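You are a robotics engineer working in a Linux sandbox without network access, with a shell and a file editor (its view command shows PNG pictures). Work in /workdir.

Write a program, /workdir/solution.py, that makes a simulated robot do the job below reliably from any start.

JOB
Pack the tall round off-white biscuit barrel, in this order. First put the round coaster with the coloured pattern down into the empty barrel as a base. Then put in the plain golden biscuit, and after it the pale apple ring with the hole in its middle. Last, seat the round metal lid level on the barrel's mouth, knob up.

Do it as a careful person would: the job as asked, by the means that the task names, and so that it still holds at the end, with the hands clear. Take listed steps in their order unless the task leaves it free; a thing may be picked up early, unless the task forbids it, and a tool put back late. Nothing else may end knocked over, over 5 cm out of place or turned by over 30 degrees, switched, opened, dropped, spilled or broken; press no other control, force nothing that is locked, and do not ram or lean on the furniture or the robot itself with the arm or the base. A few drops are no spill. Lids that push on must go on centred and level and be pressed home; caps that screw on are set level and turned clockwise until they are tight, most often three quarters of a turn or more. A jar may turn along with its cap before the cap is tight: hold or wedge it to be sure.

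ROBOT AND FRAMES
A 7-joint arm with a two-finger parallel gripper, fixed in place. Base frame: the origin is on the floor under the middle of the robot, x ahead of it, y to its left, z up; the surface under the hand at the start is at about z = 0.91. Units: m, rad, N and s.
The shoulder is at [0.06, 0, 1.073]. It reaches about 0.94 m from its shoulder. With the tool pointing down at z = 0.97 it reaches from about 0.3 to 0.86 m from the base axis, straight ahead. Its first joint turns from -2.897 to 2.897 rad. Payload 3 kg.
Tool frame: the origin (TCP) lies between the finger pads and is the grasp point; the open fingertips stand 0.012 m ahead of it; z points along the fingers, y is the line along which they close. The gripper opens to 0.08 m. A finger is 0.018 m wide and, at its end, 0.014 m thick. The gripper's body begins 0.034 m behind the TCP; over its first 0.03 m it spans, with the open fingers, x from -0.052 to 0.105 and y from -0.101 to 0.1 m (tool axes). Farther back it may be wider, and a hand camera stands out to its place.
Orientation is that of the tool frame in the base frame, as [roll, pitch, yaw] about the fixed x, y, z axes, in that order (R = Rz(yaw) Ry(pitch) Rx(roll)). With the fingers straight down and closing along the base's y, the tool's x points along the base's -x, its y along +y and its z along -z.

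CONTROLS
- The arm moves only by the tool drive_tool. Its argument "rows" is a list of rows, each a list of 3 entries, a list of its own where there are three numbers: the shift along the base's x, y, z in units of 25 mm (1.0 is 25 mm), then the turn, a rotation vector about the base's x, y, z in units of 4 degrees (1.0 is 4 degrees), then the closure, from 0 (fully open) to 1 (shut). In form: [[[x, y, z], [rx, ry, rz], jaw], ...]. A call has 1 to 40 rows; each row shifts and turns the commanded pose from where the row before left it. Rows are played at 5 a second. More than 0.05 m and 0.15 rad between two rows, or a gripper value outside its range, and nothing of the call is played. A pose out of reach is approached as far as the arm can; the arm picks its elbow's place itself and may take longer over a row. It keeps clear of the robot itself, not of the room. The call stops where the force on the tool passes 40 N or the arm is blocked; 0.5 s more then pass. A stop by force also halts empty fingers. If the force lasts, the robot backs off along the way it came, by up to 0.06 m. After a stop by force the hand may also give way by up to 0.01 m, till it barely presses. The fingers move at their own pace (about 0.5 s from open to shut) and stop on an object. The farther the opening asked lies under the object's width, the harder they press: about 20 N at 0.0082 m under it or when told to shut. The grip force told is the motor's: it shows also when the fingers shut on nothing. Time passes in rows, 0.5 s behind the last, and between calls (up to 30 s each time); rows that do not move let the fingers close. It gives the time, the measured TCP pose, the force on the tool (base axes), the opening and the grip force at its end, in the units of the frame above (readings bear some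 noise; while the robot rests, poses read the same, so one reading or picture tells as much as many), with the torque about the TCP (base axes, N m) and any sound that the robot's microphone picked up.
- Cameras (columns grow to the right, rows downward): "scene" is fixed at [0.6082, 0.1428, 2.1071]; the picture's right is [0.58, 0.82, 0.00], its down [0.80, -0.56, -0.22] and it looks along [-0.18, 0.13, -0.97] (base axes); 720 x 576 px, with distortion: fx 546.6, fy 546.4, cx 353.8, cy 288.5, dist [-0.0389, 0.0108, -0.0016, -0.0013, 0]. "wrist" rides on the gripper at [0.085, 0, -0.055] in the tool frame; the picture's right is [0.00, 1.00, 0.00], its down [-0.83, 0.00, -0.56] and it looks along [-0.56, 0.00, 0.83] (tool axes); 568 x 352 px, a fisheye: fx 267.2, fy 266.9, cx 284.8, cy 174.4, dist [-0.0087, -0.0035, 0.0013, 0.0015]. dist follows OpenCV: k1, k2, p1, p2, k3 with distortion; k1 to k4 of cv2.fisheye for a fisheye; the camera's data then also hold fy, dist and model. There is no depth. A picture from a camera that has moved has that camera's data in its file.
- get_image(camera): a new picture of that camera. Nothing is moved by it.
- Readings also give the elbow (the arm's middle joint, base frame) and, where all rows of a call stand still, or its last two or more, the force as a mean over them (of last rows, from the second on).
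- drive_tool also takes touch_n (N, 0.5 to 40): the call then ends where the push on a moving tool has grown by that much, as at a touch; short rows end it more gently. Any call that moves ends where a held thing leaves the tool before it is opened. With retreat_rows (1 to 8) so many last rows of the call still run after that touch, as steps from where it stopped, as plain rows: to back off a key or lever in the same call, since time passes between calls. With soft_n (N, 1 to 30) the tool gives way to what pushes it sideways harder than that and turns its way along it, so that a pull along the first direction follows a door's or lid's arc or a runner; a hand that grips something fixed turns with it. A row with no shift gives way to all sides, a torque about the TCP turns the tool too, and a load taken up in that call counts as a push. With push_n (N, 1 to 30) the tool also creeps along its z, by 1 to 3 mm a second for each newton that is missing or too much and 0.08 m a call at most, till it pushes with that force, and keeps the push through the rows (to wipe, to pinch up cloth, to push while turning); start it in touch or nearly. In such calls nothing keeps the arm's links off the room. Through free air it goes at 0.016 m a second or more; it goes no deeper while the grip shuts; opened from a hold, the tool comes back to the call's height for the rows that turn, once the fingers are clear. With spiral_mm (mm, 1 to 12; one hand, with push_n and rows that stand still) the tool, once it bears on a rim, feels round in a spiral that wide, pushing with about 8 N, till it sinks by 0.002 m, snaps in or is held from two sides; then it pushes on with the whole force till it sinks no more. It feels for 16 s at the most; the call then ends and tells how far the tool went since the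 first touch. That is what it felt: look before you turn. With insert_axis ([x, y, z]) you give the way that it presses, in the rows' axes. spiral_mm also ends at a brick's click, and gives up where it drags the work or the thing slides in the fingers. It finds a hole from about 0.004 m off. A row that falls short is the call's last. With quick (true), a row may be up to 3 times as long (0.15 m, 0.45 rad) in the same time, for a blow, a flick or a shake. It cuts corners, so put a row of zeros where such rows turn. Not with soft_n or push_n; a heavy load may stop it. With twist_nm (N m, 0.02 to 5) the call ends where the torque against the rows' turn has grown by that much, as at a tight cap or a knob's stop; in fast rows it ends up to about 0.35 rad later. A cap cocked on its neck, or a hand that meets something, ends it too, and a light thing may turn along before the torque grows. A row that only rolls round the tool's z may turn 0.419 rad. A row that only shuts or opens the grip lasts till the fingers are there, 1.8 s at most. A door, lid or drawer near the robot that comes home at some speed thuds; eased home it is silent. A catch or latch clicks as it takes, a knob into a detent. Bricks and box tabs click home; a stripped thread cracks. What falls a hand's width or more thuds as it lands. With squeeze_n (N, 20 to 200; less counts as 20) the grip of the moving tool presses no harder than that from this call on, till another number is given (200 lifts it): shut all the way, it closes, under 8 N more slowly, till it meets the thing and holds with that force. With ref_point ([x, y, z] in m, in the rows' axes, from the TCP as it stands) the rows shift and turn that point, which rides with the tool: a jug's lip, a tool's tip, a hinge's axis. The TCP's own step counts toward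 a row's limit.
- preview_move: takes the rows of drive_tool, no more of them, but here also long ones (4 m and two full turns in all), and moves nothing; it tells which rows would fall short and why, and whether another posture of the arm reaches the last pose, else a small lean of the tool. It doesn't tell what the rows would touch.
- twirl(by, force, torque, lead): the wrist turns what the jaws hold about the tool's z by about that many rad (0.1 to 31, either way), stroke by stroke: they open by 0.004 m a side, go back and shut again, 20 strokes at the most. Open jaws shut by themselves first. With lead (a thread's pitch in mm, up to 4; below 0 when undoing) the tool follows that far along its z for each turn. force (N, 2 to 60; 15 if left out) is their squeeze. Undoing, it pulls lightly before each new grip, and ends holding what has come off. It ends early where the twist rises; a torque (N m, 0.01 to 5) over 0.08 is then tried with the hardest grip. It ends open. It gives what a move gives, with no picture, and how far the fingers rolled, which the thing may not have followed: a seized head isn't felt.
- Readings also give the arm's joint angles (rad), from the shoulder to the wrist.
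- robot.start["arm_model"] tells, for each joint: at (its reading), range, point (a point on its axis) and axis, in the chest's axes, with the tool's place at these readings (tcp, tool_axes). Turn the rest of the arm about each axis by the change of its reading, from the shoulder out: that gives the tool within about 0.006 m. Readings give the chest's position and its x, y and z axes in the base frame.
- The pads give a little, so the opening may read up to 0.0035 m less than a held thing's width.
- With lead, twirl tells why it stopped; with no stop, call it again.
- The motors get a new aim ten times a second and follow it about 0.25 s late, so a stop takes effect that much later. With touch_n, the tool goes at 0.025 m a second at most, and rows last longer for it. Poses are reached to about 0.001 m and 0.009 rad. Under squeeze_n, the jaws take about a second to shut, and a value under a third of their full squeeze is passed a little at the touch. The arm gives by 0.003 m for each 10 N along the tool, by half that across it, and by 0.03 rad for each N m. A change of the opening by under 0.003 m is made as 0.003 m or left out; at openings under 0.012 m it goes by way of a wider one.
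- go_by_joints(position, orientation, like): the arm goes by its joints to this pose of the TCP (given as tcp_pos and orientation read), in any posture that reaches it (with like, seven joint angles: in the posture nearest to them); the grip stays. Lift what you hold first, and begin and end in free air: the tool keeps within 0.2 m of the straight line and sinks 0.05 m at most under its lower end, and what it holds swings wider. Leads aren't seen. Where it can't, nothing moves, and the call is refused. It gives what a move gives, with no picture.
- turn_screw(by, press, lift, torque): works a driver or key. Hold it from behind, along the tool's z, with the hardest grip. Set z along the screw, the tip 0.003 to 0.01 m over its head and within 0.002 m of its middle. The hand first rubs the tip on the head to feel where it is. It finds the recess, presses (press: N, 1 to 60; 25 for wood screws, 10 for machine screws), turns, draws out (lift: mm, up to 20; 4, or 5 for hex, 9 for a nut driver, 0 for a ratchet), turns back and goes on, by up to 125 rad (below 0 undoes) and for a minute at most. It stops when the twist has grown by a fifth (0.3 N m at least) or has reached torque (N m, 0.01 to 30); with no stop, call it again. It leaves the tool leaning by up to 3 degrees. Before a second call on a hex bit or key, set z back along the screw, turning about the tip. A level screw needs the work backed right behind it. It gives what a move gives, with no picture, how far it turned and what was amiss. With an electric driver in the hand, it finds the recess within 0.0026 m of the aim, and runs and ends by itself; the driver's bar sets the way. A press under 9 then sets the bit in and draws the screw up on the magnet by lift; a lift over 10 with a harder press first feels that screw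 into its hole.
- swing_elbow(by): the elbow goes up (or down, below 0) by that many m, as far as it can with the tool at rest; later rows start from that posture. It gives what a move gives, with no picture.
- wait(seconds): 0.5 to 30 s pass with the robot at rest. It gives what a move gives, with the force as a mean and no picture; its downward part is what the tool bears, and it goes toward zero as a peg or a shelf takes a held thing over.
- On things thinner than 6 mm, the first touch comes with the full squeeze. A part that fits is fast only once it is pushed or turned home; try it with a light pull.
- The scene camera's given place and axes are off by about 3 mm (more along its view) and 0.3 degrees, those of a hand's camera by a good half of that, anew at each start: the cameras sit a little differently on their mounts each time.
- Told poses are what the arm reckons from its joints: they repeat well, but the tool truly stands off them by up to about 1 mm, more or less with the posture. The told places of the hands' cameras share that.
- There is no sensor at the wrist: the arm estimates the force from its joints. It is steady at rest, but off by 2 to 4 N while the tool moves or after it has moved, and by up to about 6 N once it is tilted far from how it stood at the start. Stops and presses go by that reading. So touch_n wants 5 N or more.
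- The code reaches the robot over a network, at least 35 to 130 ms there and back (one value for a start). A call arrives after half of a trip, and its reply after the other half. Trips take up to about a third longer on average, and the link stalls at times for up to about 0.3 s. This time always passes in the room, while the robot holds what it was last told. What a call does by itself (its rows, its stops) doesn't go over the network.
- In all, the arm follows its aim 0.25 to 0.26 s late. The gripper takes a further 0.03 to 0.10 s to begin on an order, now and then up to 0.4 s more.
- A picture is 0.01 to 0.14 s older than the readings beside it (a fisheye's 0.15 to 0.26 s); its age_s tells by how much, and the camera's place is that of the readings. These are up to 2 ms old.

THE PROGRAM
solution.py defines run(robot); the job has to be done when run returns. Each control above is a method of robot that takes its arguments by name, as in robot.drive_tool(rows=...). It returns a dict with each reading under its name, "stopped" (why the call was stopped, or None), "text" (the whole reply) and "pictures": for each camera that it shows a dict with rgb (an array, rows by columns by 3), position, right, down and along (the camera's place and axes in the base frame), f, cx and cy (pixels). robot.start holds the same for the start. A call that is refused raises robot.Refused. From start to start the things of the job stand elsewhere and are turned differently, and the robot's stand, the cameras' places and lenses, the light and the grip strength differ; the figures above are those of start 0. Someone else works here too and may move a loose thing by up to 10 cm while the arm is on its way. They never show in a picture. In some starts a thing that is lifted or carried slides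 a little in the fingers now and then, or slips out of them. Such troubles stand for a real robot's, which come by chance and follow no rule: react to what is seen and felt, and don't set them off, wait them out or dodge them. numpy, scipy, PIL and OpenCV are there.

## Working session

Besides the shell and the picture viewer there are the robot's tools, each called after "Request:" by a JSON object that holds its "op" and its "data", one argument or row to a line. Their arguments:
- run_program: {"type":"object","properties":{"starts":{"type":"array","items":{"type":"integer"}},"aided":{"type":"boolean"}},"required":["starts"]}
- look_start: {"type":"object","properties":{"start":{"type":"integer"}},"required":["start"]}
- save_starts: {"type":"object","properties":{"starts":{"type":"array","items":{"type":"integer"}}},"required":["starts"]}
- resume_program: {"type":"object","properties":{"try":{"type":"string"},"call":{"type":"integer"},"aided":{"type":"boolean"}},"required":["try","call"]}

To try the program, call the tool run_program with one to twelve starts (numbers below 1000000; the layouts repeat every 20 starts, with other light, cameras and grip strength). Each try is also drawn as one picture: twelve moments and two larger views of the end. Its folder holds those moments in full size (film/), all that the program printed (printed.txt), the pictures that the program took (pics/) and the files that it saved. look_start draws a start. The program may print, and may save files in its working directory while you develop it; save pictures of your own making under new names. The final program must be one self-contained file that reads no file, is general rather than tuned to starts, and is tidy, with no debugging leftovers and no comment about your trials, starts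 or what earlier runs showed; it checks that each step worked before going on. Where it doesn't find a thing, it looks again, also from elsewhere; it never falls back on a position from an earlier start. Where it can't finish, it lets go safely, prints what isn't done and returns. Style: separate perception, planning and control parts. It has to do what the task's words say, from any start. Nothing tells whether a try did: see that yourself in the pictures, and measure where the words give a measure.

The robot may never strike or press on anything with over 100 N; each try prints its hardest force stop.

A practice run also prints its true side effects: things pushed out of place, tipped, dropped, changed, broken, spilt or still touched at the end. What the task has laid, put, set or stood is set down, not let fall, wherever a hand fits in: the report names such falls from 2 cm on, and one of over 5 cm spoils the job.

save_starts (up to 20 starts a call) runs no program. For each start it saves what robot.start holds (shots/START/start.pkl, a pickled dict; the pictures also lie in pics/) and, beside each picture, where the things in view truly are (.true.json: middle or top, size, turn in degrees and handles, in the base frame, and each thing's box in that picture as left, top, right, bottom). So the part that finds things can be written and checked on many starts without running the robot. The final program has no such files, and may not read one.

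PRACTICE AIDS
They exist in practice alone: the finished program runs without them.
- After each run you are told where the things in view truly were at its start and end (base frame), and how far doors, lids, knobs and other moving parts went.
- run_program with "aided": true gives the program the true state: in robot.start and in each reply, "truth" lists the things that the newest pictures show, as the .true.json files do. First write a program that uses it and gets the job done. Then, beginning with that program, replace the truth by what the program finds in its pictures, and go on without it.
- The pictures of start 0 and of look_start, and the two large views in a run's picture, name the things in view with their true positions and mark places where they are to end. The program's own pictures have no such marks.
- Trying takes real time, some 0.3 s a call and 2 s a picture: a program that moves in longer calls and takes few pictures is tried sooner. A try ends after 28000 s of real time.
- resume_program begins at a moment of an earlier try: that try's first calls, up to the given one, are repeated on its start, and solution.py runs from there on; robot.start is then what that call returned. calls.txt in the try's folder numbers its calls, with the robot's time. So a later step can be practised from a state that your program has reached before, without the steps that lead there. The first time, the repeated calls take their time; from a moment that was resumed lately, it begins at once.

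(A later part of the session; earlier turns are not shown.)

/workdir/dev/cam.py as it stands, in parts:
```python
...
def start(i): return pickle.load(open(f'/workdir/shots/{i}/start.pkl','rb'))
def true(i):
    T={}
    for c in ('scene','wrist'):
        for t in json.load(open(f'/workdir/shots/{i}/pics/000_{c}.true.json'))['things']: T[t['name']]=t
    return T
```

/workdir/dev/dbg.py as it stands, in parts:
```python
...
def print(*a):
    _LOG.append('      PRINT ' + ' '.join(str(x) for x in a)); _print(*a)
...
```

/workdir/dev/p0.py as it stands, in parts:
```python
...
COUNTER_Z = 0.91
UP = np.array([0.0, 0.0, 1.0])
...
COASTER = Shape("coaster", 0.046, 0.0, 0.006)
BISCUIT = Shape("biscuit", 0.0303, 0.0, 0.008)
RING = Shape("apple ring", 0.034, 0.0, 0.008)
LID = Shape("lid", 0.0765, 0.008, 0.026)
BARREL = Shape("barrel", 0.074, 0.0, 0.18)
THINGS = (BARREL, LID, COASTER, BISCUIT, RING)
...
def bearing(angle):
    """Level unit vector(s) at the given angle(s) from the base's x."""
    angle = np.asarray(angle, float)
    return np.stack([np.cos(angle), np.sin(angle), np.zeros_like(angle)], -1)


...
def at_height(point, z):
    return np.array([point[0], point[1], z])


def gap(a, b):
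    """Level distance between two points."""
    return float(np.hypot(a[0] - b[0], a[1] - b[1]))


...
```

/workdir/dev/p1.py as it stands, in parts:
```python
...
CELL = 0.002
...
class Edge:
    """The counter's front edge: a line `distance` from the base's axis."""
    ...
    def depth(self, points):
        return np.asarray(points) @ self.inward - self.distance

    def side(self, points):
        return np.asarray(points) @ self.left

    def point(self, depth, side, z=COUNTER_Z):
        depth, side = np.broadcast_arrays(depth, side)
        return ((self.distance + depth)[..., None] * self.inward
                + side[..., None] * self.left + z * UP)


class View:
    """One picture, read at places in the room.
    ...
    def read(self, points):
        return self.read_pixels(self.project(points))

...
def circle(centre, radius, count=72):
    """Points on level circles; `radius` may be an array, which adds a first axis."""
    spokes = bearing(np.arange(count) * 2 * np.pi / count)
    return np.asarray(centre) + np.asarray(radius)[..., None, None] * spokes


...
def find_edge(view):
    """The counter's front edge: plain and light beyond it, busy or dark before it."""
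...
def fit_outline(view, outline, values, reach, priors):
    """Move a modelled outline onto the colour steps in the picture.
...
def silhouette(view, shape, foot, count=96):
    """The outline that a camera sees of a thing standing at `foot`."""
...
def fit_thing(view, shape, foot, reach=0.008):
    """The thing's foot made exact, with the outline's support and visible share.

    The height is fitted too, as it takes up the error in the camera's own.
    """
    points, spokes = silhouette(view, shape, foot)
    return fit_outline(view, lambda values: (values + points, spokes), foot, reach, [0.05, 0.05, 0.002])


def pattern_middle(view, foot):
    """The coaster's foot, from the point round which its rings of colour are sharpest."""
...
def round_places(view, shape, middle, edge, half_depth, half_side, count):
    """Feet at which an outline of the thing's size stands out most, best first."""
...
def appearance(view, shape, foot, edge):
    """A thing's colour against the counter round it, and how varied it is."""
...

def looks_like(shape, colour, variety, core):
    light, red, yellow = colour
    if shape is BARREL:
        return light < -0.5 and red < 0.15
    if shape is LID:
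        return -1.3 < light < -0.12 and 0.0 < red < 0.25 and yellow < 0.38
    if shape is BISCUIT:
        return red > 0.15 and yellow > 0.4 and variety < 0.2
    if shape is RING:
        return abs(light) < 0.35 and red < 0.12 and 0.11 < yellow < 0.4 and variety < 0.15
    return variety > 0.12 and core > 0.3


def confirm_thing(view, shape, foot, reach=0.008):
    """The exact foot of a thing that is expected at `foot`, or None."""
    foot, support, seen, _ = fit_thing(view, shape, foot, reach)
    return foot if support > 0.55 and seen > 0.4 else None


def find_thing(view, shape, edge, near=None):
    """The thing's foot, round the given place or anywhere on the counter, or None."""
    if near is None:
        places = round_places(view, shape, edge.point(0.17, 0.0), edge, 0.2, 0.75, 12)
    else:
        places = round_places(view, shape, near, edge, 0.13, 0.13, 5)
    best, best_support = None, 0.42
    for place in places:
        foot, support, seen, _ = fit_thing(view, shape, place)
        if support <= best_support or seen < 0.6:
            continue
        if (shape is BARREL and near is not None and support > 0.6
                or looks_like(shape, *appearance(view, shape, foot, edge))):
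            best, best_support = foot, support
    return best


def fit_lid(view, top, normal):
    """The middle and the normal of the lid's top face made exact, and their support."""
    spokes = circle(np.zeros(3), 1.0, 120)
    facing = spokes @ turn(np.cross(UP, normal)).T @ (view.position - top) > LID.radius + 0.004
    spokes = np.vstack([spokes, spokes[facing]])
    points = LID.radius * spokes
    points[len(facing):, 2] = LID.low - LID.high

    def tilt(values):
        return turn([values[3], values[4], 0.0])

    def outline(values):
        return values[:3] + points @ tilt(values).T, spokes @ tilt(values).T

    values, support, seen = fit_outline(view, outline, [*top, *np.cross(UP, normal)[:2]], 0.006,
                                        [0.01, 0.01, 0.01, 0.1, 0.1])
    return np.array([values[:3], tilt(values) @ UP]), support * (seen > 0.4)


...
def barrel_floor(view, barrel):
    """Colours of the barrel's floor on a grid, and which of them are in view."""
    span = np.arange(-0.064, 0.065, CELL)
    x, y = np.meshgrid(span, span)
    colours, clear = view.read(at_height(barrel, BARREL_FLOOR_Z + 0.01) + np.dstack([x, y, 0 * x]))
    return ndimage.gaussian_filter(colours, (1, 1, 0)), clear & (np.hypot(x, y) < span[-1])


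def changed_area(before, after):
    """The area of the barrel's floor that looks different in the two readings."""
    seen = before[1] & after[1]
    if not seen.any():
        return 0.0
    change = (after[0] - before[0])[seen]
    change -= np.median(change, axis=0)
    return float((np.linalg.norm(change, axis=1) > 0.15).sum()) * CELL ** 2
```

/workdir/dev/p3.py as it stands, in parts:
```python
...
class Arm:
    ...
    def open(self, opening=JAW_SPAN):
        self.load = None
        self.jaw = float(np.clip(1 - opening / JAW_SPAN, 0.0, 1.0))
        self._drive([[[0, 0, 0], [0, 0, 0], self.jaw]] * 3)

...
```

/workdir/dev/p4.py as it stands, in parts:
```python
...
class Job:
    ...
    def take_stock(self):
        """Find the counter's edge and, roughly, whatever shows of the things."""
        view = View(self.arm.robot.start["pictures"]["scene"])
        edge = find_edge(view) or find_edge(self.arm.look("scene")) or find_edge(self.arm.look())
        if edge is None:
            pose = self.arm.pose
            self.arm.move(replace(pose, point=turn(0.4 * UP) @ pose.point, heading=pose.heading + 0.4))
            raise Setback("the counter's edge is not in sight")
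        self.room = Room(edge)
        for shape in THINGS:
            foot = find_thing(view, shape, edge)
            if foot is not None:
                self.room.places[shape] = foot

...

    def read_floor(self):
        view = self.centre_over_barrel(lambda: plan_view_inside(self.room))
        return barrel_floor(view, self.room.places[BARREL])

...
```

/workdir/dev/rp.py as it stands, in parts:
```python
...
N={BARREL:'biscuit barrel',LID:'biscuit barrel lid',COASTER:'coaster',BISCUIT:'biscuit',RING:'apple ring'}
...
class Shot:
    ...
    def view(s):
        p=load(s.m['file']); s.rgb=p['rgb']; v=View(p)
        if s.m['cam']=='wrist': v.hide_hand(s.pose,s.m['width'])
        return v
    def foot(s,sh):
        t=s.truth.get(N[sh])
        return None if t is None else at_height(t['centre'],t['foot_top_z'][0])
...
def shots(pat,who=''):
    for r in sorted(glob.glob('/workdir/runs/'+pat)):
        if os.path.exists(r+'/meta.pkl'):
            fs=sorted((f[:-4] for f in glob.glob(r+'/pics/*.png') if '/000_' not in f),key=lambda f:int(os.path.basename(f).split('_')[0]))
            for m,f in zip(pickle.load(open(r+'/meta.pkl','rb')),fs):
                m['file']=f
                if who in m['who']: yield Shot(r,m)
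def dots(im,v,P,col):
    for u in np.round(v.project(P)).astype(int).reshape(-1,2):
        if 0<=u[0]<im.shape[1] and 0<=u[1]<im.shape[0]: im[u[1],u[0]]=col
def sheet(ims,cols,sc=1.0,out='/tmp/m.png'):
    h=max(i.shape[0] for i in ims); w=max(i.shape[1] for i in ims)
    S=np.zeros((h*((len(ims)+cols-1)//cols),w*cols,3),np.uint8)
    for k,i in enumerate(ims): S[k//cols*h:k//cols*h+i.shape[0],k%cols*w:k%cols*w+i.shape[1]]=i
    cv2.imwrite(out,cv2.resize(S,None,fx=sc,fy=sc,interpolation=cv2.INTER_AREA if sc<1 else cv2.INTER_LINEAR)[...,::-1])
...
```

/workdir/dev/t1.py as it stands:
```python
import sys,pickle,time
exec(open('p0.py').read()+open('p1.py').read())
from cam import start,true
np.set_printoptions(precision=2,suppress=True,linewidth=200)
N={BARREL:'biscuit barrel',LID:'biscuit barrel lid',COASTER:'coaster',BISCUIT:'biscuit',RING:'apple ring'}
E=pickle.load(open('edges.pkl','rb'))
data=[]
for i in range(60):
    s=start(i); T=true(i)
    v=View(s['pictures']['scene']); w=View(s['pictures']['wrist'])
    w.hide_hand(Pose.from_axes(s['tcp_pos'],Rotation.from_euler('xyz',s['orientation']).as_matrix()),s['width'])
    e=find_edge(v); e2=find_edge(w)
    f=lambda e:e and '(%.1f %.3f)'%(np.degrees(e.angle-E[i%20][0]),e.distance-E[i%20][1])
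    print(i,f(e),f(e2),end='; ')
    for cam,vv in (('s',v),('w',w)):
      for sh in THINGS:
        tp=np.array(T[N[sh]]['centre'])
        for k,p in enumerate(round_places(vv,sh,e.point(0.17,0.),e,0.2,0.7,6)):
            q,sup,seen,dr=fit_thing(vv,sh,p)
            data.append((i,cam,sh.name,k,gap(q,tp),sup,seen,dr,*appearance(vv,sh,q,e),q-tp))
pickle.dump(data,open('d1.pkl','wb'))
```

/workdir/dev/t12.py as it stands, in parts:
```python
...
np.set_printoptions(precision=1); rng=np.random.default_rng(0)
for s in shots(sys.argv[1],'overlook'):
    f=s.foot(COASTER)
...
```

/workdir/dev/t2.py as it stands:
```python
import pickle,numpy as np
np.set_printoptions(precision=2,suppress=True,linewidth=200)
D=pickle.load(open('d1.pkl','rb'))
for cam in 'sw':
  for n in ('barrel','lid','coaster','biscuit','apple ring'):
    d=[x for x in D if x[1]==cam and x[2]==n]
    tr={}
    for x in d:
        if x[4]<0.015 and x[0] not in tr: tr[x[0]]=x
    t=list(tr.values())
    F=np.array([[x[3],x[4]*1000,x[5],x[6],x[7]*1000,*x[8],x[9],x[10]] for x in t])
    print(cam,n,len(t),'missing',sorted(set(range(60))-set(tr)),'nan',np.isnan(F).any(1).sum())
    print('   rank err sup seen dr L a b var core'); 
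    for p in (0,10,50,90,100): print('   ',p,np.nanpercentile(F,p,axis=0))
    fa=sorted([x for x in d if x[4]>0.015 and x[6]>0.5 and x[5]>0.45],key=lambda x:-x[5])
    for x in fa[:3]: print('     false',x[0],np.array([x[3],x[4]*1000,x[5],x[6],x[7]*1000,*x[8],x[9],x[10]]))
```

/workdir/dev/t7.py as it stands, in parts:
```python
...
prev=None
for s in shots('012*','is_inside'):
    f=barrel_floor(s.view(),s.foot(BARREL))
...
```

```bash
cd /workdir/dev && python3 - <<'E'
s=open('p1.py').read()
s=s.replace('''    points, spokes = silhouette(view, shape, foot)
    return fit_outline(view, lambda values: (values + points, spokes), foot, reach, [0.05, 0.05, 0.002])
''','''    points, spokes = silhouette(view, shape, foot)
    fit, support, seen = fit_outline(view, lambda values: (values + points, spokes), foot, reach,
                                     [0.05, 0.05, 0.002])
    return at_height(fit, foot[2]), support, seen
''')
s=s.replace("foot, support, seen, _ = fit_thing","foot, support, seen = fit_thing")
open('p1.py','w').write(s)
s=open('t1.py').read()
s=s.replace("q,sup,seen,dr=fit_thing(vv,sh,p)","q,sup,seen=fit_thing(vv,sh,p); dr=0").replace("    print(i,f(e),f(e2),end='; ')\n","    if not e or abs(e.angle-E[i%20][0])>0.012 or abs(e.distance-E[i%20][1])>0.008: print(i,f(e),f(e2))\n")
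s=s.replace("round_places(vv,sh,e.point(0.17,0.),e,0.2,0.7,6)","round_places(vv,sh,e.point(0.17,0.),e,0.2,0.75,12)")
open('t1.py','w').write(s)
s=open('t2.py').read()
s=s.replace("import pickle,numpy as np","import pickle,numpy as np\nexec(open('p0.py').read()+open('p1.py').read()); SH={s.name:s for s in THINGS}")
s=s.replace("x[6]>0.5 and x[5]>0.45]","x[6]>0.6 and x[5]>0.4 and looks_like(SH[n],*x[8:11])]").replace("for p in (0,10,50,90,100)","for p in (0,10,50,100)")
s=s.replace("'nan',","'unlike',[x[0] for x in t if not looks_like(SH[n],*x[8:11])],'nan',")
open('t2.py','w').write(s)
E
time python3 t1.py; python3 t2.py | cut -c1-200
```

```text
14 (1.2 0.004) (0.3 -0.012)
22 (0.3 -0.009) (-0.2 -0.014)
25 (0.2 -0.014) (-0.1 -0.028)
33 (-0.1 0.009) (-0.1 -0.009)
37 (0.7 -0.016) (-0.1 -0.032)
45 (0.5 -0.008) (-0.1 -0.015)
49 (-0.1 0.013) (-0.0 -0.002)
57 (0.5 -0.011) (0.1 -0.028)
58 (0.1 -0.011) (-0.2 -0.009)
59 (0.2 0.009) (0.1 -0.002)
s barrel 60 missing [] unlike [] nan 0
   rank err sup seen dr L a b var core
    0 [ 0.    0.71  0.49  1.    0.   -1.31  0.02  0.05  0.04  0.  ]
    10 [ 0.    1.8   0.58  1.    0.   -1.14  0.04  0.08  0.06  0.02]
    50 [ 0.    4.81  0.76  1.    0.   -1.02  0.05  0.12  0.08  0.12]
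    100 [ 1.   12.49  0.95  1.    0.   -0.6   0.07  0.17  0.12  0.77]
     false 48 [  6.   405.18   0.66   0.64   0.    -0.5    0.03   0.05   0.16   0.23]
     false 20 [  2.   255.5    0.64   0.77   0.    -1.77  -0.03  -0.09   0.47   1.76]
     false 34 [  6.   402.77   0.62   0.69   0.    -0.51   0.04   0.09   0.16   0.33]
s lid 59 missing [8] unlike [] nan 0
   rank err sup seen dr L a b var core
    0 [ 0.    0.51  0.68  1.    0.   -0.89  0.05  0.03  0.05  0.01]
    10 [ 0.    1.73  0.76  1.    0.   -0.76  0.07  0.07  0.09  0.03]
    50 [ 1.    5.98  0.85  1.    0.   -0.56  0.09  0.09  0.14  0.09]
    100 [ 3.   12.06  0.99  1.    0.   -0.21  0.14  0.18  0.21  0.69]
     false 45 [  1.   924.26   0.91   1.     0.    -0.14   0.02   0.05   0.28   0.08]
     false 23 [  1.   863.57   0.88   1.     0.    -0.25   0.02   0.05   0.29   0.06]
     false 51 [  1.   955.81   0.88   1.     0.    -0.22   0.03   0.06   0.24   0.07]
s coaster 60 missing [] unlike [] nan 0
   rank err sup seen dr L a b var core
    0 [ 0.    0.29  0.57  1.    0.   -0.36  0.03  0.    0.21  0.75]
    10 [ 0.    1.75  0.64  1.    0.   -0.31  0.03  0.01  0.23  0.88]
    50 [ 0.    5.62  0.76  1.    0.   -0.26  0.05  0.02  0.28  1.03]
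    100 [ 3.   14.49  0.94  1.    0.   -0.19  0.08  0.04  0.36  1.28]
     false 7 [ 11.   821.54   0.65   1.     0.    -0.49   0.02   0.08   0.38   0.39]
     false 5 [  7.   481.71   0.64   1.     0.     0.02   0.02   0.19   0.84   0.96]
     false 7 [  4.   531.47   0.61   1.     0.     0.22   0.15  -0.16   0.47   0.88]
s biscuit 60 missing [] unlike [] nan 0
   rank err sup seen dr L a b var core
    0 [ 0.    0.66  0.94  1.    0.   -0.64  0.25  0.61  0.02  0.  ]
    10 [ 0.    2.24  0.99  1.    0.   -0.57  0.25  0.62  0.02  0.01]
    50 [ 0.    5.31  0.99  1.    0.   -0.53  0.26  0.63  0.03  0.02]
    100 [ 0.   13.88  1.    1.    0.   -0.48  0.27  0.66  0.08  0.03]
     false 25 [  7.   940.52   0.62   0.64   0.    -0.62   0.3    0.57   0.19   0.21]
s apple ring 59 missing [14] unlike [] nan 0
   rank err sup seen dr L a b var core
    0 [ 1.    0.76  0.53  1.    0.   -0.09  0.02  0.2   0.01  0.39]
    10 [ 1.    2.02  0.79  1.    0.   -0.08  0.03  0.21  0.01  0.46]
    50 [ 1.    5.45  0.92  1.    0.   -0.05  0.03  0.23  0.01  0.56]
    100 [ 1.   13.56  0.97  1.    0.    0.02  0.03  0.25  0.09  0.94]
     false 56 [  8.   866.89   0.63   1.     0.    -0.04   0.01   0.23   0.13   0.81]
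     false 14 [ 1.   15.65  0.57  1.    0.   -0.09  0.03  0.21  0.06  0.33]
w barrel 58 missing [18, 21] unlike [1, 4, 5, 6, 7, 8, 9, 10, 12, 13, 14, 15, 16, 17, 20, 22, 24, 25, 26, 27, 28, 29, 30, 31, 33, 34, 35, 37, 38, 41, 42, 43, 44, 45, 46, 47, 48, 50, 51, 52, 53, 54, 55
   rank err sup seen dr L a b var core
    0 [ 0.    0.49  0.65  0.4   0.   -1.22  0.04  0.09  0.07  0.22]
    10 [ 0.    1.34  0.72  0.8   0.   -1.21  0.04  0.11  0.08  0.31]
    50 [ 0.    2.53  0.86  1.    0.   -1.14  0.05  0.12  0.12  0.75]
    100 [ 4.    5.25  0.95  1.    0.   -0.7   0.07  0.16  0.15  0.92]
w lid 56 missing [7, 22, 29, 31] unlike [] nan 1
   rank err sup seen dr L a b var core
    0 [ 0.    0.44  0.63  0.51  0.   -0.96  0.04  0.06  0.02  0.13]
    10 [ 0.    1.82  0.72  0.72  0.   -0.89  0.09  0.11  0.04  0.16]
    50 [ 0.    4.38  0.81  1.    0.   -0.71  0.11  0.15  0.09  0.27]
    100 [ 3.   13.45  0.99  1.    0.   -0.48  0.17  0.24  0.21  0.6 ]
     false 12 [  7.   314.46   0.6    1.     0.    -1.3    0.03   0.06   0.09   0.1 ]
     false 21 [ 3.   39.18  0.59  1.    0.   -0.8   0.1   0.11  0.24  0.2 ]
     false 54 [ 10.   165.93   0.58   1.     0.    -1.28   0.04   0.03   0.14   0.08]
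w coaster 52 missing [0, 12, 18, 20, 32, 38, 40, 59] unlike [23, 37, 55] nan 3
   rank err sup seen dr L a b var core
    0 [ 0.    0.23  0.58  0.45  0.   -0.42  0.04 -0.01  0.16  0.78]
    10 [ 0.    1.61  0.79  0.71  0.   -0.33  0.05  0.01  0.18  0.94]
    50 [ 0.    2.99  0.91  1.    0.   -0.27  0.06  0.02  0.24  1.08]
    100 [ 9.    6.53  0.98  1.    0.   -0.05  0.11  0.05  0.32  1.31]
     false 30 [ 11.   773.22   0.66   1.     0.    -0.35   0.03   0.01   0.34   0.38]
     false 20 [ 10.   863.31   0.66   1.     0.    -0.3    0.02   0.02   0.36   0.34]
     false 59 [  9.   862.86   0.63   1.     0.    -0.18   0.08   0.13   0.17   0.36]
w biscuit 41 missing [0, 2, 3, 12, 18, 20, 23, 25, 27, 30, 32, 37, 38, 42, 49, 50, 52, 55, 59] unlike [] nan 0
   rank err sup seen dr L a b var core
    0 [ 0.    0.76  0.57  0.5   0.   -0.63  0.24  0.57  0.02  0.  ]
    10 [ 0.    1.39  0.99  0.86  0.   -0.57  0.25  0.61  0.02  0.01]
    50 [ 0.    3.17  0.99  1.    0.   -0.52  0.26  0.63  0.04  0.02]
    100 [ 2.    9.85  1.    1.    0.   -0.41  0.27  0.66  0.06  0.06]
     false 14 [  9.   732.88   0.76   1.     0.    -0.02   0.27   0.51   0.15   0.11]
     false 48 [  3.   769.15   0.72   1.     0.    -0.28   0.33   0.54   0.12   0.12]
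     false 2 [  1.   971.06   0.72   1.     0.     0.01   0.22   0.43   0.13   0.13]
w apple ring 59 missing [4] unlike [] nan 0
   rank err sup seen dr L a b var core
    0 [ 0.    0.59  0.65  1.    0.   -0.1   0.02  0.19  0.01  0.15]
    10 [ 0.    1.37  0.75  1.    0.   -0.09  0.02  0.21  0.01  0.32]
    50 [ 1.    3.51  0.87  1.    0.   -0.06  0.03  0.23  0.02  0.49]
    100 [3.   8.51 0.95 1.   0.   0.04 0.03 0.25 0.05 0.77]
     false 37 [  6.   435.82   0.66   1.     0.    -0.07   0.11   0.17   0.1    0.05]
     false 59 [  6.   474.27   0.61   1.     0.    -0.09   0.1    0.2    0.12   0.06]
     false 51 [  8.   224.52   0.56   1.     0.    -0.33   0.11   0.18   0.03   0.05]
real	1m32.038s
user	1m31.110s
sys	0m1.943s
```

```bash
cd /workdir/dev && python3 - <<'E'
s=open('p1.py').read()
a=s.index('def looks_like'); b=s.index('def fit_lid')
s=s[:a]+'''def looks_like(shape, colour, variety, core):
    light, red, yellow = colour
    if shape is BARREL:
        return light < -0.55 and 0.0 < red < 0.13 and variety < 0.2
    if shape is LID:
        return -1.2 < light < -0.15 and 0.04 < red < 0.25 and yellow < 0.33 and variety < 0.26
    if shape is BISCUIT:
        return -0.9 < light < -0.25 and red > 0.18 and yellow > 0.45 and variety < 0.12
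    if shape is RING:
        return abs(light) < 0.3 and red < 0.09 and 0.13 < yellow < 0.35 and variety < 0.12 and core > 0.1
    return -0.65 < light < 0.1 and red < 0.17 and abs(yellow) < 0.12 and variety > 0.12 and core > 0.55


def confirm_thing(view, shape, foot, reach=0.008):
    """The exact foot of a thing that is expected at `foot`, or None."""
    foot, support, seen = fit_thing(view, shape, foot, reach)
    return foot if support > 0.55 and seen > 0.35 else None


def find_thing(view, shape, edge, near=None):
    """The thing's foot, round the given place or anywhere on the counter, or None."""
    if near is None:
        places = round_places(view, shape, edge.point(0.17, 0.0), edge, 0.2, 0.75, 12)
    else:
        places = round_places(view, shape, near, edge, 0.13, 0.13, 5)
    best, best_support = None, 0.45
    for place in places:
        foot, support, seen = fit_thing(view, shape, place, 0.005)
        if support <= best_support or seen < 0.6:
            continue
        if shape is COASTER:
            foot = pattern_middle(view, foot)
        if (shape is BARREL and near is not None and support > 0.65
                or looks_like(shape, *appearance(view, shape, foot, edge))):
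            best, best_support = foot, support
    return best


'''+s[b:]
a=s.index('def changed_area')
s=s[:a]+'''def changed_area(before, after):
    """The area of the barrel's floor that looks different in the two readings."""
    seen = before[1] & after[1]
    if not seen.any():
        return 0.0
    exposure = np.median((after[0] - before[0])[seen], axis=0)
    changes = [np.linalg.norm(after[0] - exposure - np.roll(before[0], (i, j), (0, 1)), axis=-1)
               for i in range(-2, 3) for j in range(-2, 3)]
    return float((seen & (np.min(changes, axis=0) > 0.13)).sum()) * CELL ** 2
'''
open('p1.py','w').write(s)
E
cat > t14.py <<'E'
exec(open('rp.py').read())
from cam import start,true
from collections import Counter
C=Counter()
if sys.argv[1]=='starts':
  for i in range(60):
    s=start(i); T=true(i); v=View(s['pictures']['scene']); e=find_edge(v)
    for sh in THINGS:
        f=find_thing(v,sh,e); k='none' if f is None else 'ok' if gap(f,T[N[sh]]['centre'])<0.02 else 'WRONG'
        C[sh.name,k]+=1
        if k!='ok': print(i,sh.name,k)
else:
  prev=None
  for s in shots(sys.argv[1]):
    if 'overlook' in s.who:
        v=s.view()
        for sh in THINGS:
            t=s.foot(sh); near=at_height(s.pose.point,COUNTER_Z); f=find_thing(v,sh,s.edge,near)
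            there=t is not None and t[2]<0.912 and gap(t,near)<0.1
            k=('miss' if there else 'absent') if f is None else 'ok' if t is not None and gap(f,t)<0.012 else 'WRONG'
            C[sh.name,k]+=1
            if k in('miss','WRONG'): print(s.tag,sh.name,k,f,t)
    if ('read_floor' in s.who or 'is_inside' in s.who) and s.foot(BARREL) is not None and gap(s.foot(BARREL),s.pose.point)<0.05:
        v=s.view(); b=confirm_thing(v,BARREL,s.foot(BARREL))
        if b is None: print(s.tag,'no barrel'); continue
        fl=barrel_floor(v,b); ins=[x.name for x in (COASTER,BISCUIT,RING) if s.foot(x) is not None and gap(s.foot(x),b)<0.07]
        if prev and prev[0]==s.run: print(s.tag,ins,'%.5f'%changed_area(prev[1],fl))
        prev=(s.run,fl)
print(sorted(C.items()))
E
python3 t14.py starts & python3 t14.py '01[24]*' > /tmp/o2; wait; cat /tmp/o2
```

```text
23 barrel WRONG
38 barrel WRONG
41 barrel WRONG
[(('apple ring', 'ok'), 60), (('barrel', 'WRONG'), 3), (('barrel', 'ok'), 57), (('biscuit', 'ok'), 60), (('coaster', 'ok'), 60), (('lid', 'ok'), 60)]
012_start1#73 ['coaster', 'biscuit'] 0.00389
012_start1#99 ['coaster', 'biscuit', 'apple ring'] 0.00448
014_start10#4 [] 0.00000
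014_start15#8 lid WRONG [0.465 0.5   0.91 ] [0.673 0.221 0.91 ]
014_start15#8 [] 0.00209
014_start15#10 [] 0.00166
014_start15#16 lid WRONG [0.466 0.499 0.91 ] [0.673 0.221 0.91 ]
014_start15#16 [] 0.00211
014_start15#18 [] 0.00164
014_start15#71 ['coaster'] 0.00532
014_start15#92 ['coaster'] 0.00002
014_start15#131 ['coaster', 'apple ring'] 0.00462
014_start4#6 [] 0.00000
014_start7#43 [] 0.00000
014_start7#64 [] 0.00000
014_start7#75 [] 0.00000
014_start7#127 ['coaster'] 0.00467
014_start7#154 ['coaster', 'biscuit'] 0.00400
014_start7#188 ['coaster', 'biscuit', 'apple ring'] 0.00425
014_start7#190 ['coaster', 'biscuit', 'apple ring'] 0.00005
[(('apple ring', 'absent'), 44), (('apple ring', 'ok'), 15), (('barrel', 'absent'), 43), (('barrel', 'ok'), 16), (('biscuit', 'absent'), 29), (('biscuit', 'ok'), 30), (('coaster', 'absent'), 27), (('coaster', 'ok'), 32), (('lid', 'WRONG'), 2), (('lid', 'absent'), 41), (('lid', 'ok'), 16)]
```

```bash
cd /workdir/dev && cat > t15.py <<'E'
exec(open('rp.py').read())
from cam import start,true
ims=[]
for i in (23,38,41):
    s=start(i); T=true(i); v=View(s['pictures']['scene']); e=find_edge(v)
    f=find_thing(v,BARREL,e); t=at_height(T[N[BARREL]]['centre'],.91); print(f,t,fit_thing(v,BARREL,f,.005),appearance(v,BARREL,f,e),fit_thing(v,BARREL,t,.005),appearance(v,BARREL,t,e))
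    im=np.array(s['pictures']['scene']['rgb']).copy(); dots(im,v,f+silhouette(v,BARREL,f,300)[0],(255,0,0)); ims.append(im)
sheet(ims,3,0.8)
E
python3 t15.py
```

```text
[0.655 0.198 0.91 ] [0.468 0.482 0.91 ] (array([0.655, 0.198, 0.91 ]), 0.5277837912241617, 1.0) (array([-0.605,  0.089,  0.087], dtype=float32), np.float32(0.090704516), np.float32(0.5868344)) (array([0.469, 0.483, 0.91 ]), 0.37872596581776935, 1.0) (array([-1.079,  0.052,  0.125], dtype=float32), np.float32(0.09670469), np.float32(0.12629728))
[0.629 0.214 0.91 ] [0.402 0.511 0.91 ] (array([0.629, 0.214, 0.91 ]), 0.5188535849253336, 1.0) (array([-0.644,  0.076,  0.073], dtype=float32), np.float32(0.08083283), np.float32(0.5611769)) (array([0.403, 0.508, 0.91 ]), 0.5123387972513834, 1.0) (array([-1.027,  0.042,  0.099], dtype=float32), np.float32(0.10405462), np.float32(0.11234283))
[ 0.616 -0.368  0.91 ] [0.686 0.016 0.91 ] (array([ 0.616, -0.368,  0.91 ]), 0.603836456934611, 1.0) (array([-0.57 ,  0.085,  0.076], dtype=float32), np.float32(0.093900025), np.float32(0.7170016)) (array([0.69 , 0.018, 0.91 ]), 0.6831411520640055, 1.0) (array([-0.958,  0.057,  0.126], dtype=float32), np.float32(0.12813148), np.float32(0.20326936))
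```

View /tmp/m.png

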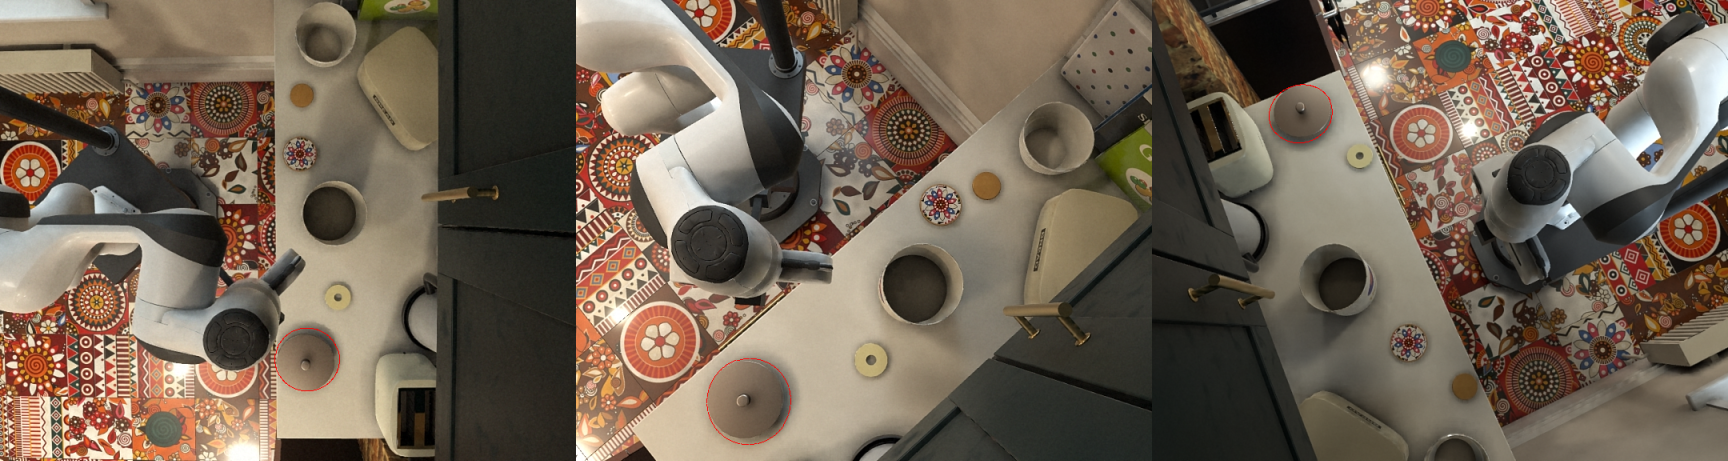

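```bash
cd /workdir/dev && cat > t16.py <<'E'
exec(open('rp.py').read())
np.set_printoptions(precision=1); rng=np.random.default_rng(0)
rings = circle(COASTER.high * UP, np.arange(0.002, COASTER.radius + 0.005, 0.001), 48)
def sharp(view,place):
    colours, clear = view.read(place + rings)
    steps = np.diff(colours, axis=0) * (clear[1:] & clear[:-1])[..., None]
    return (steps.mean(1) ** 2).sum()
from collections import defaultdict
D=defaultdict(list)
for s in shots(sys.argv[1]):
    f=s.foot(COASTER)
    if s.m['cam']!='wrist' or f is None or f[2]>0.912 or gap(f,s.pose.point)>0.09: continue
    v=s.view(); p=pattern_middle(v,f+0.003*bearing(rng.uniform(0,7))); w='>'.join(s.who.split('>')[-3:-1])
    neg=[pattern_middle(v,f+rng.uniform(0.02,0.08)*bearing(rng.uniform(0,7))) for k in range(4)]
    D[w].append((sharp(v,p),max(sharp(v,q) for q in neg),gap(p,f)*1000,fit_thing(v,COASTER,p,0.003)[1],max(fit_thing(v,COASTER,q,0.003)[1] for q in neg)))
np.set_printoptions(precision=3)
for w,x in D.items(): x=np.array(x); print(w,len(x),x.min(0),np.median(x,0),x.max(0))
for i in range(20):
    from cam import true
    T=true(i); e=Edge(*E[i]); print(i,' '.join('%s r%.2f n%.2f t%.2f |'%(sh.name[:3],np.hypot(*T[N[sh]]['centre'][:2]),e.depth(T[N[sh]]['centre']),e.side(T[N[sh]]['centre'])) for sh in THINGS))
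E
python3 t16.py '01[24]*'
```

```text
locate>overlook 32 [0.536 0.003 0.606 0.639 0.246] [0.819 0.197 1.975 0.807 0.477] [1.514 0.425 3.504 0.921 0.608]
touch_down>recheck 19 [0.875 0.041 0.997 0.913 0.382] [4.805 0.83  1.992 0.948 0.534] [5.18  1.367 2.824 0.988 0.627]
perch_coaster>recheck 18 [0.409 0.052 1.279 0.788 0.37 ] [3.066 0.534 2.014 0.977 0.573] [3.873 2.614 3.    0.991 0.656]
fetch_coaster>recheck 11 [0.289 0.032 3.035 0.87  0.349] [0.509 0.108 4.23  0.914 0.509] [0.608 0.333 7.881 0.985 0.598]
read_floor>centre_over_barrel 3 [0.004 0.007 4.702 0.165 0.206] [0.004 0.018 6.776 0.225 0.248] [ 0.004  0.018 11.602  0.228  0.398]
0 bar r0.66 n0.19 t0.00 | lid r0.73 n0.11 t-0.44 | coa r0.58 n0.08 t0.18 | bis r0.69 n0.15 t0.29 | app r0.58 n0.04 t-0.27 |
1 bar r0.69 n0.20 t0.01 | lid r0.77 n0.13 t-0.47 | coa r0.64 n0.12 t0.21 | bis r0.63 n0.04 t0.36 | app r0.60 n0.04 t-0.29 |
2 bar r0.59 n0.10 t-0.06 | lid r0.72 n0.11 t-0.41 | coa r0.57 n0.06 t0.16 | bis r0.62 n0.07 t0.28 | app r0.56 n0.03 t-0.21 |
3 bar r0.67 n0.15 t0.01 | lid r0.72 n0.08 t-0.38 | coa r0.62 n0.07 t0.17 | bis r0.68 n0.07 t0.32 | app r0.73 n0.17 t-0.21 |
4 bar r0.66 n0.18 t-0.09 | lid r0.75 n0.07 t-0.51 | coa r0.56 n0.06 t0.14 | bis r0.67 n0.13 t0.27 | app r0.74 n0.22 t-0.23 |
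5 bar r0.70 n0.17 t-0.00 | lid r0.79 n0.13 t-0.43 | coa r0.63 n0.07 t0.18 | bis r0.69 n0.10 t0.29 | app r0.60 n0.04 t-0.17 |
6 bar r0.70 n0.17 t-0.07 | lid r0.83 n0.13 t-0.50 | coa r0.64 n0.09 t0.14 | bis r0.70 n0.12 t0.25 | app r0.68 n0.10 t-0.24 |
7 bar r0.72 n0.12 t-0.17 | lid r0.91 n0.13 t-0.57 | coa r0.63 n0.04 t0.11 | bis r0.66 n0.04 t0.22 | app r0.62 n0.04 t-0.00 |
8 bar r0.76 n0.23 t0.06 | lid r0.74 n0.11 t-0.37 | coa r0.58 n0.05 t0.06 | bis r0.62 n0.06 t0.18 | app r0.65 n0.10 t-0.12 |
9 bar r0.70 n0.22 t0.07 | lid r0.66 n0.11 t-0.30 | coa r0.65 n0.13 t0.24 | bis r0.65 n0.05 t0.37 | app r0.70 n0.21 t-0.10 |
10 bar r0.71 n0.24 t0.02 | lid r0.67 n0.11 t-0.31 | coa r0.55 n0.07 t0.08 | bis r0.59 n0.03 t0.29 | app r0.54 n0.05 t-0.13 |
11 bar r0.65 n0.11 t-0.03 | lid r0.84 n0.13 t-0.51 | coa r0.64 n0.09 t0.14 | bis r0.64 n0.05 t0.27 | app r0.79 n0.20 t-0.28 |
12 bar r0.64 n0.10 t0.05 | lid r0.71 n0.11 t-0.30 | coa r0.65 n0.07 t0.25 | bis r0.70 n0.07 t0.36 | app r0.76 n0.21 t-0.14 |
13 bar r0.72 n0.19 t0.05 | lid r0.74 n0.15 t-0.29 | coa r0.64 n0.07 t0.23 | bis r0.69 n0.05 t0.37 | app r0.75 n0.21 t-0.14 |
14 bar r0.75 n0.21 t-0.03 | lid r0.85 n0.13 t-0.53 | coa r0.62 n0.06 t0.20 | bis r0.59 n0.06 t0.03 | app r0.64 n0.07 t-0.22 |
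15 bar r0.68 n0.15 t0.02 | lid r0.71 n0.10 t-0.32 | coa r0.72 n0.14 t0.25 | bis r0.73 n0.10 t0.37 | app r0.68 n0.13 t-0.16 |
16 bar r0.66 n0.13 t-0.02 | lid r0.76 n0.13 t-0.38 | coa r0.60 n0.04 t0.20 | bis r0.74 n0.14 t0.32 | app r0.59 n0.04 t-0.18 |
17 bar r0.72 n0.12 t0.08 | lid r0.77 n0.12 t-0.30 | coa r0.76 n0.12 t0.25 | bis r0.79 n0.11 t0.36 | app r0.70 n0.09 t-0.16 |
18 bar r0.65 n0.16 t0.08 | lid r0.68 n0.11 t-0.33 | coa r0.60 n0.07 t0.24 | bis r0.68 n0.10 t0.35 | app r0.70 n0.22 t-0.09 |
19 bar r0.60 n0.08 t-0.03 | lid r0.76 n0.11 t-0.43 | coa r0.62 n0.09 t0.15 | bis r0.71 n0.15 t0.26 | app r0.62 n0.06 t-0.24 |
```

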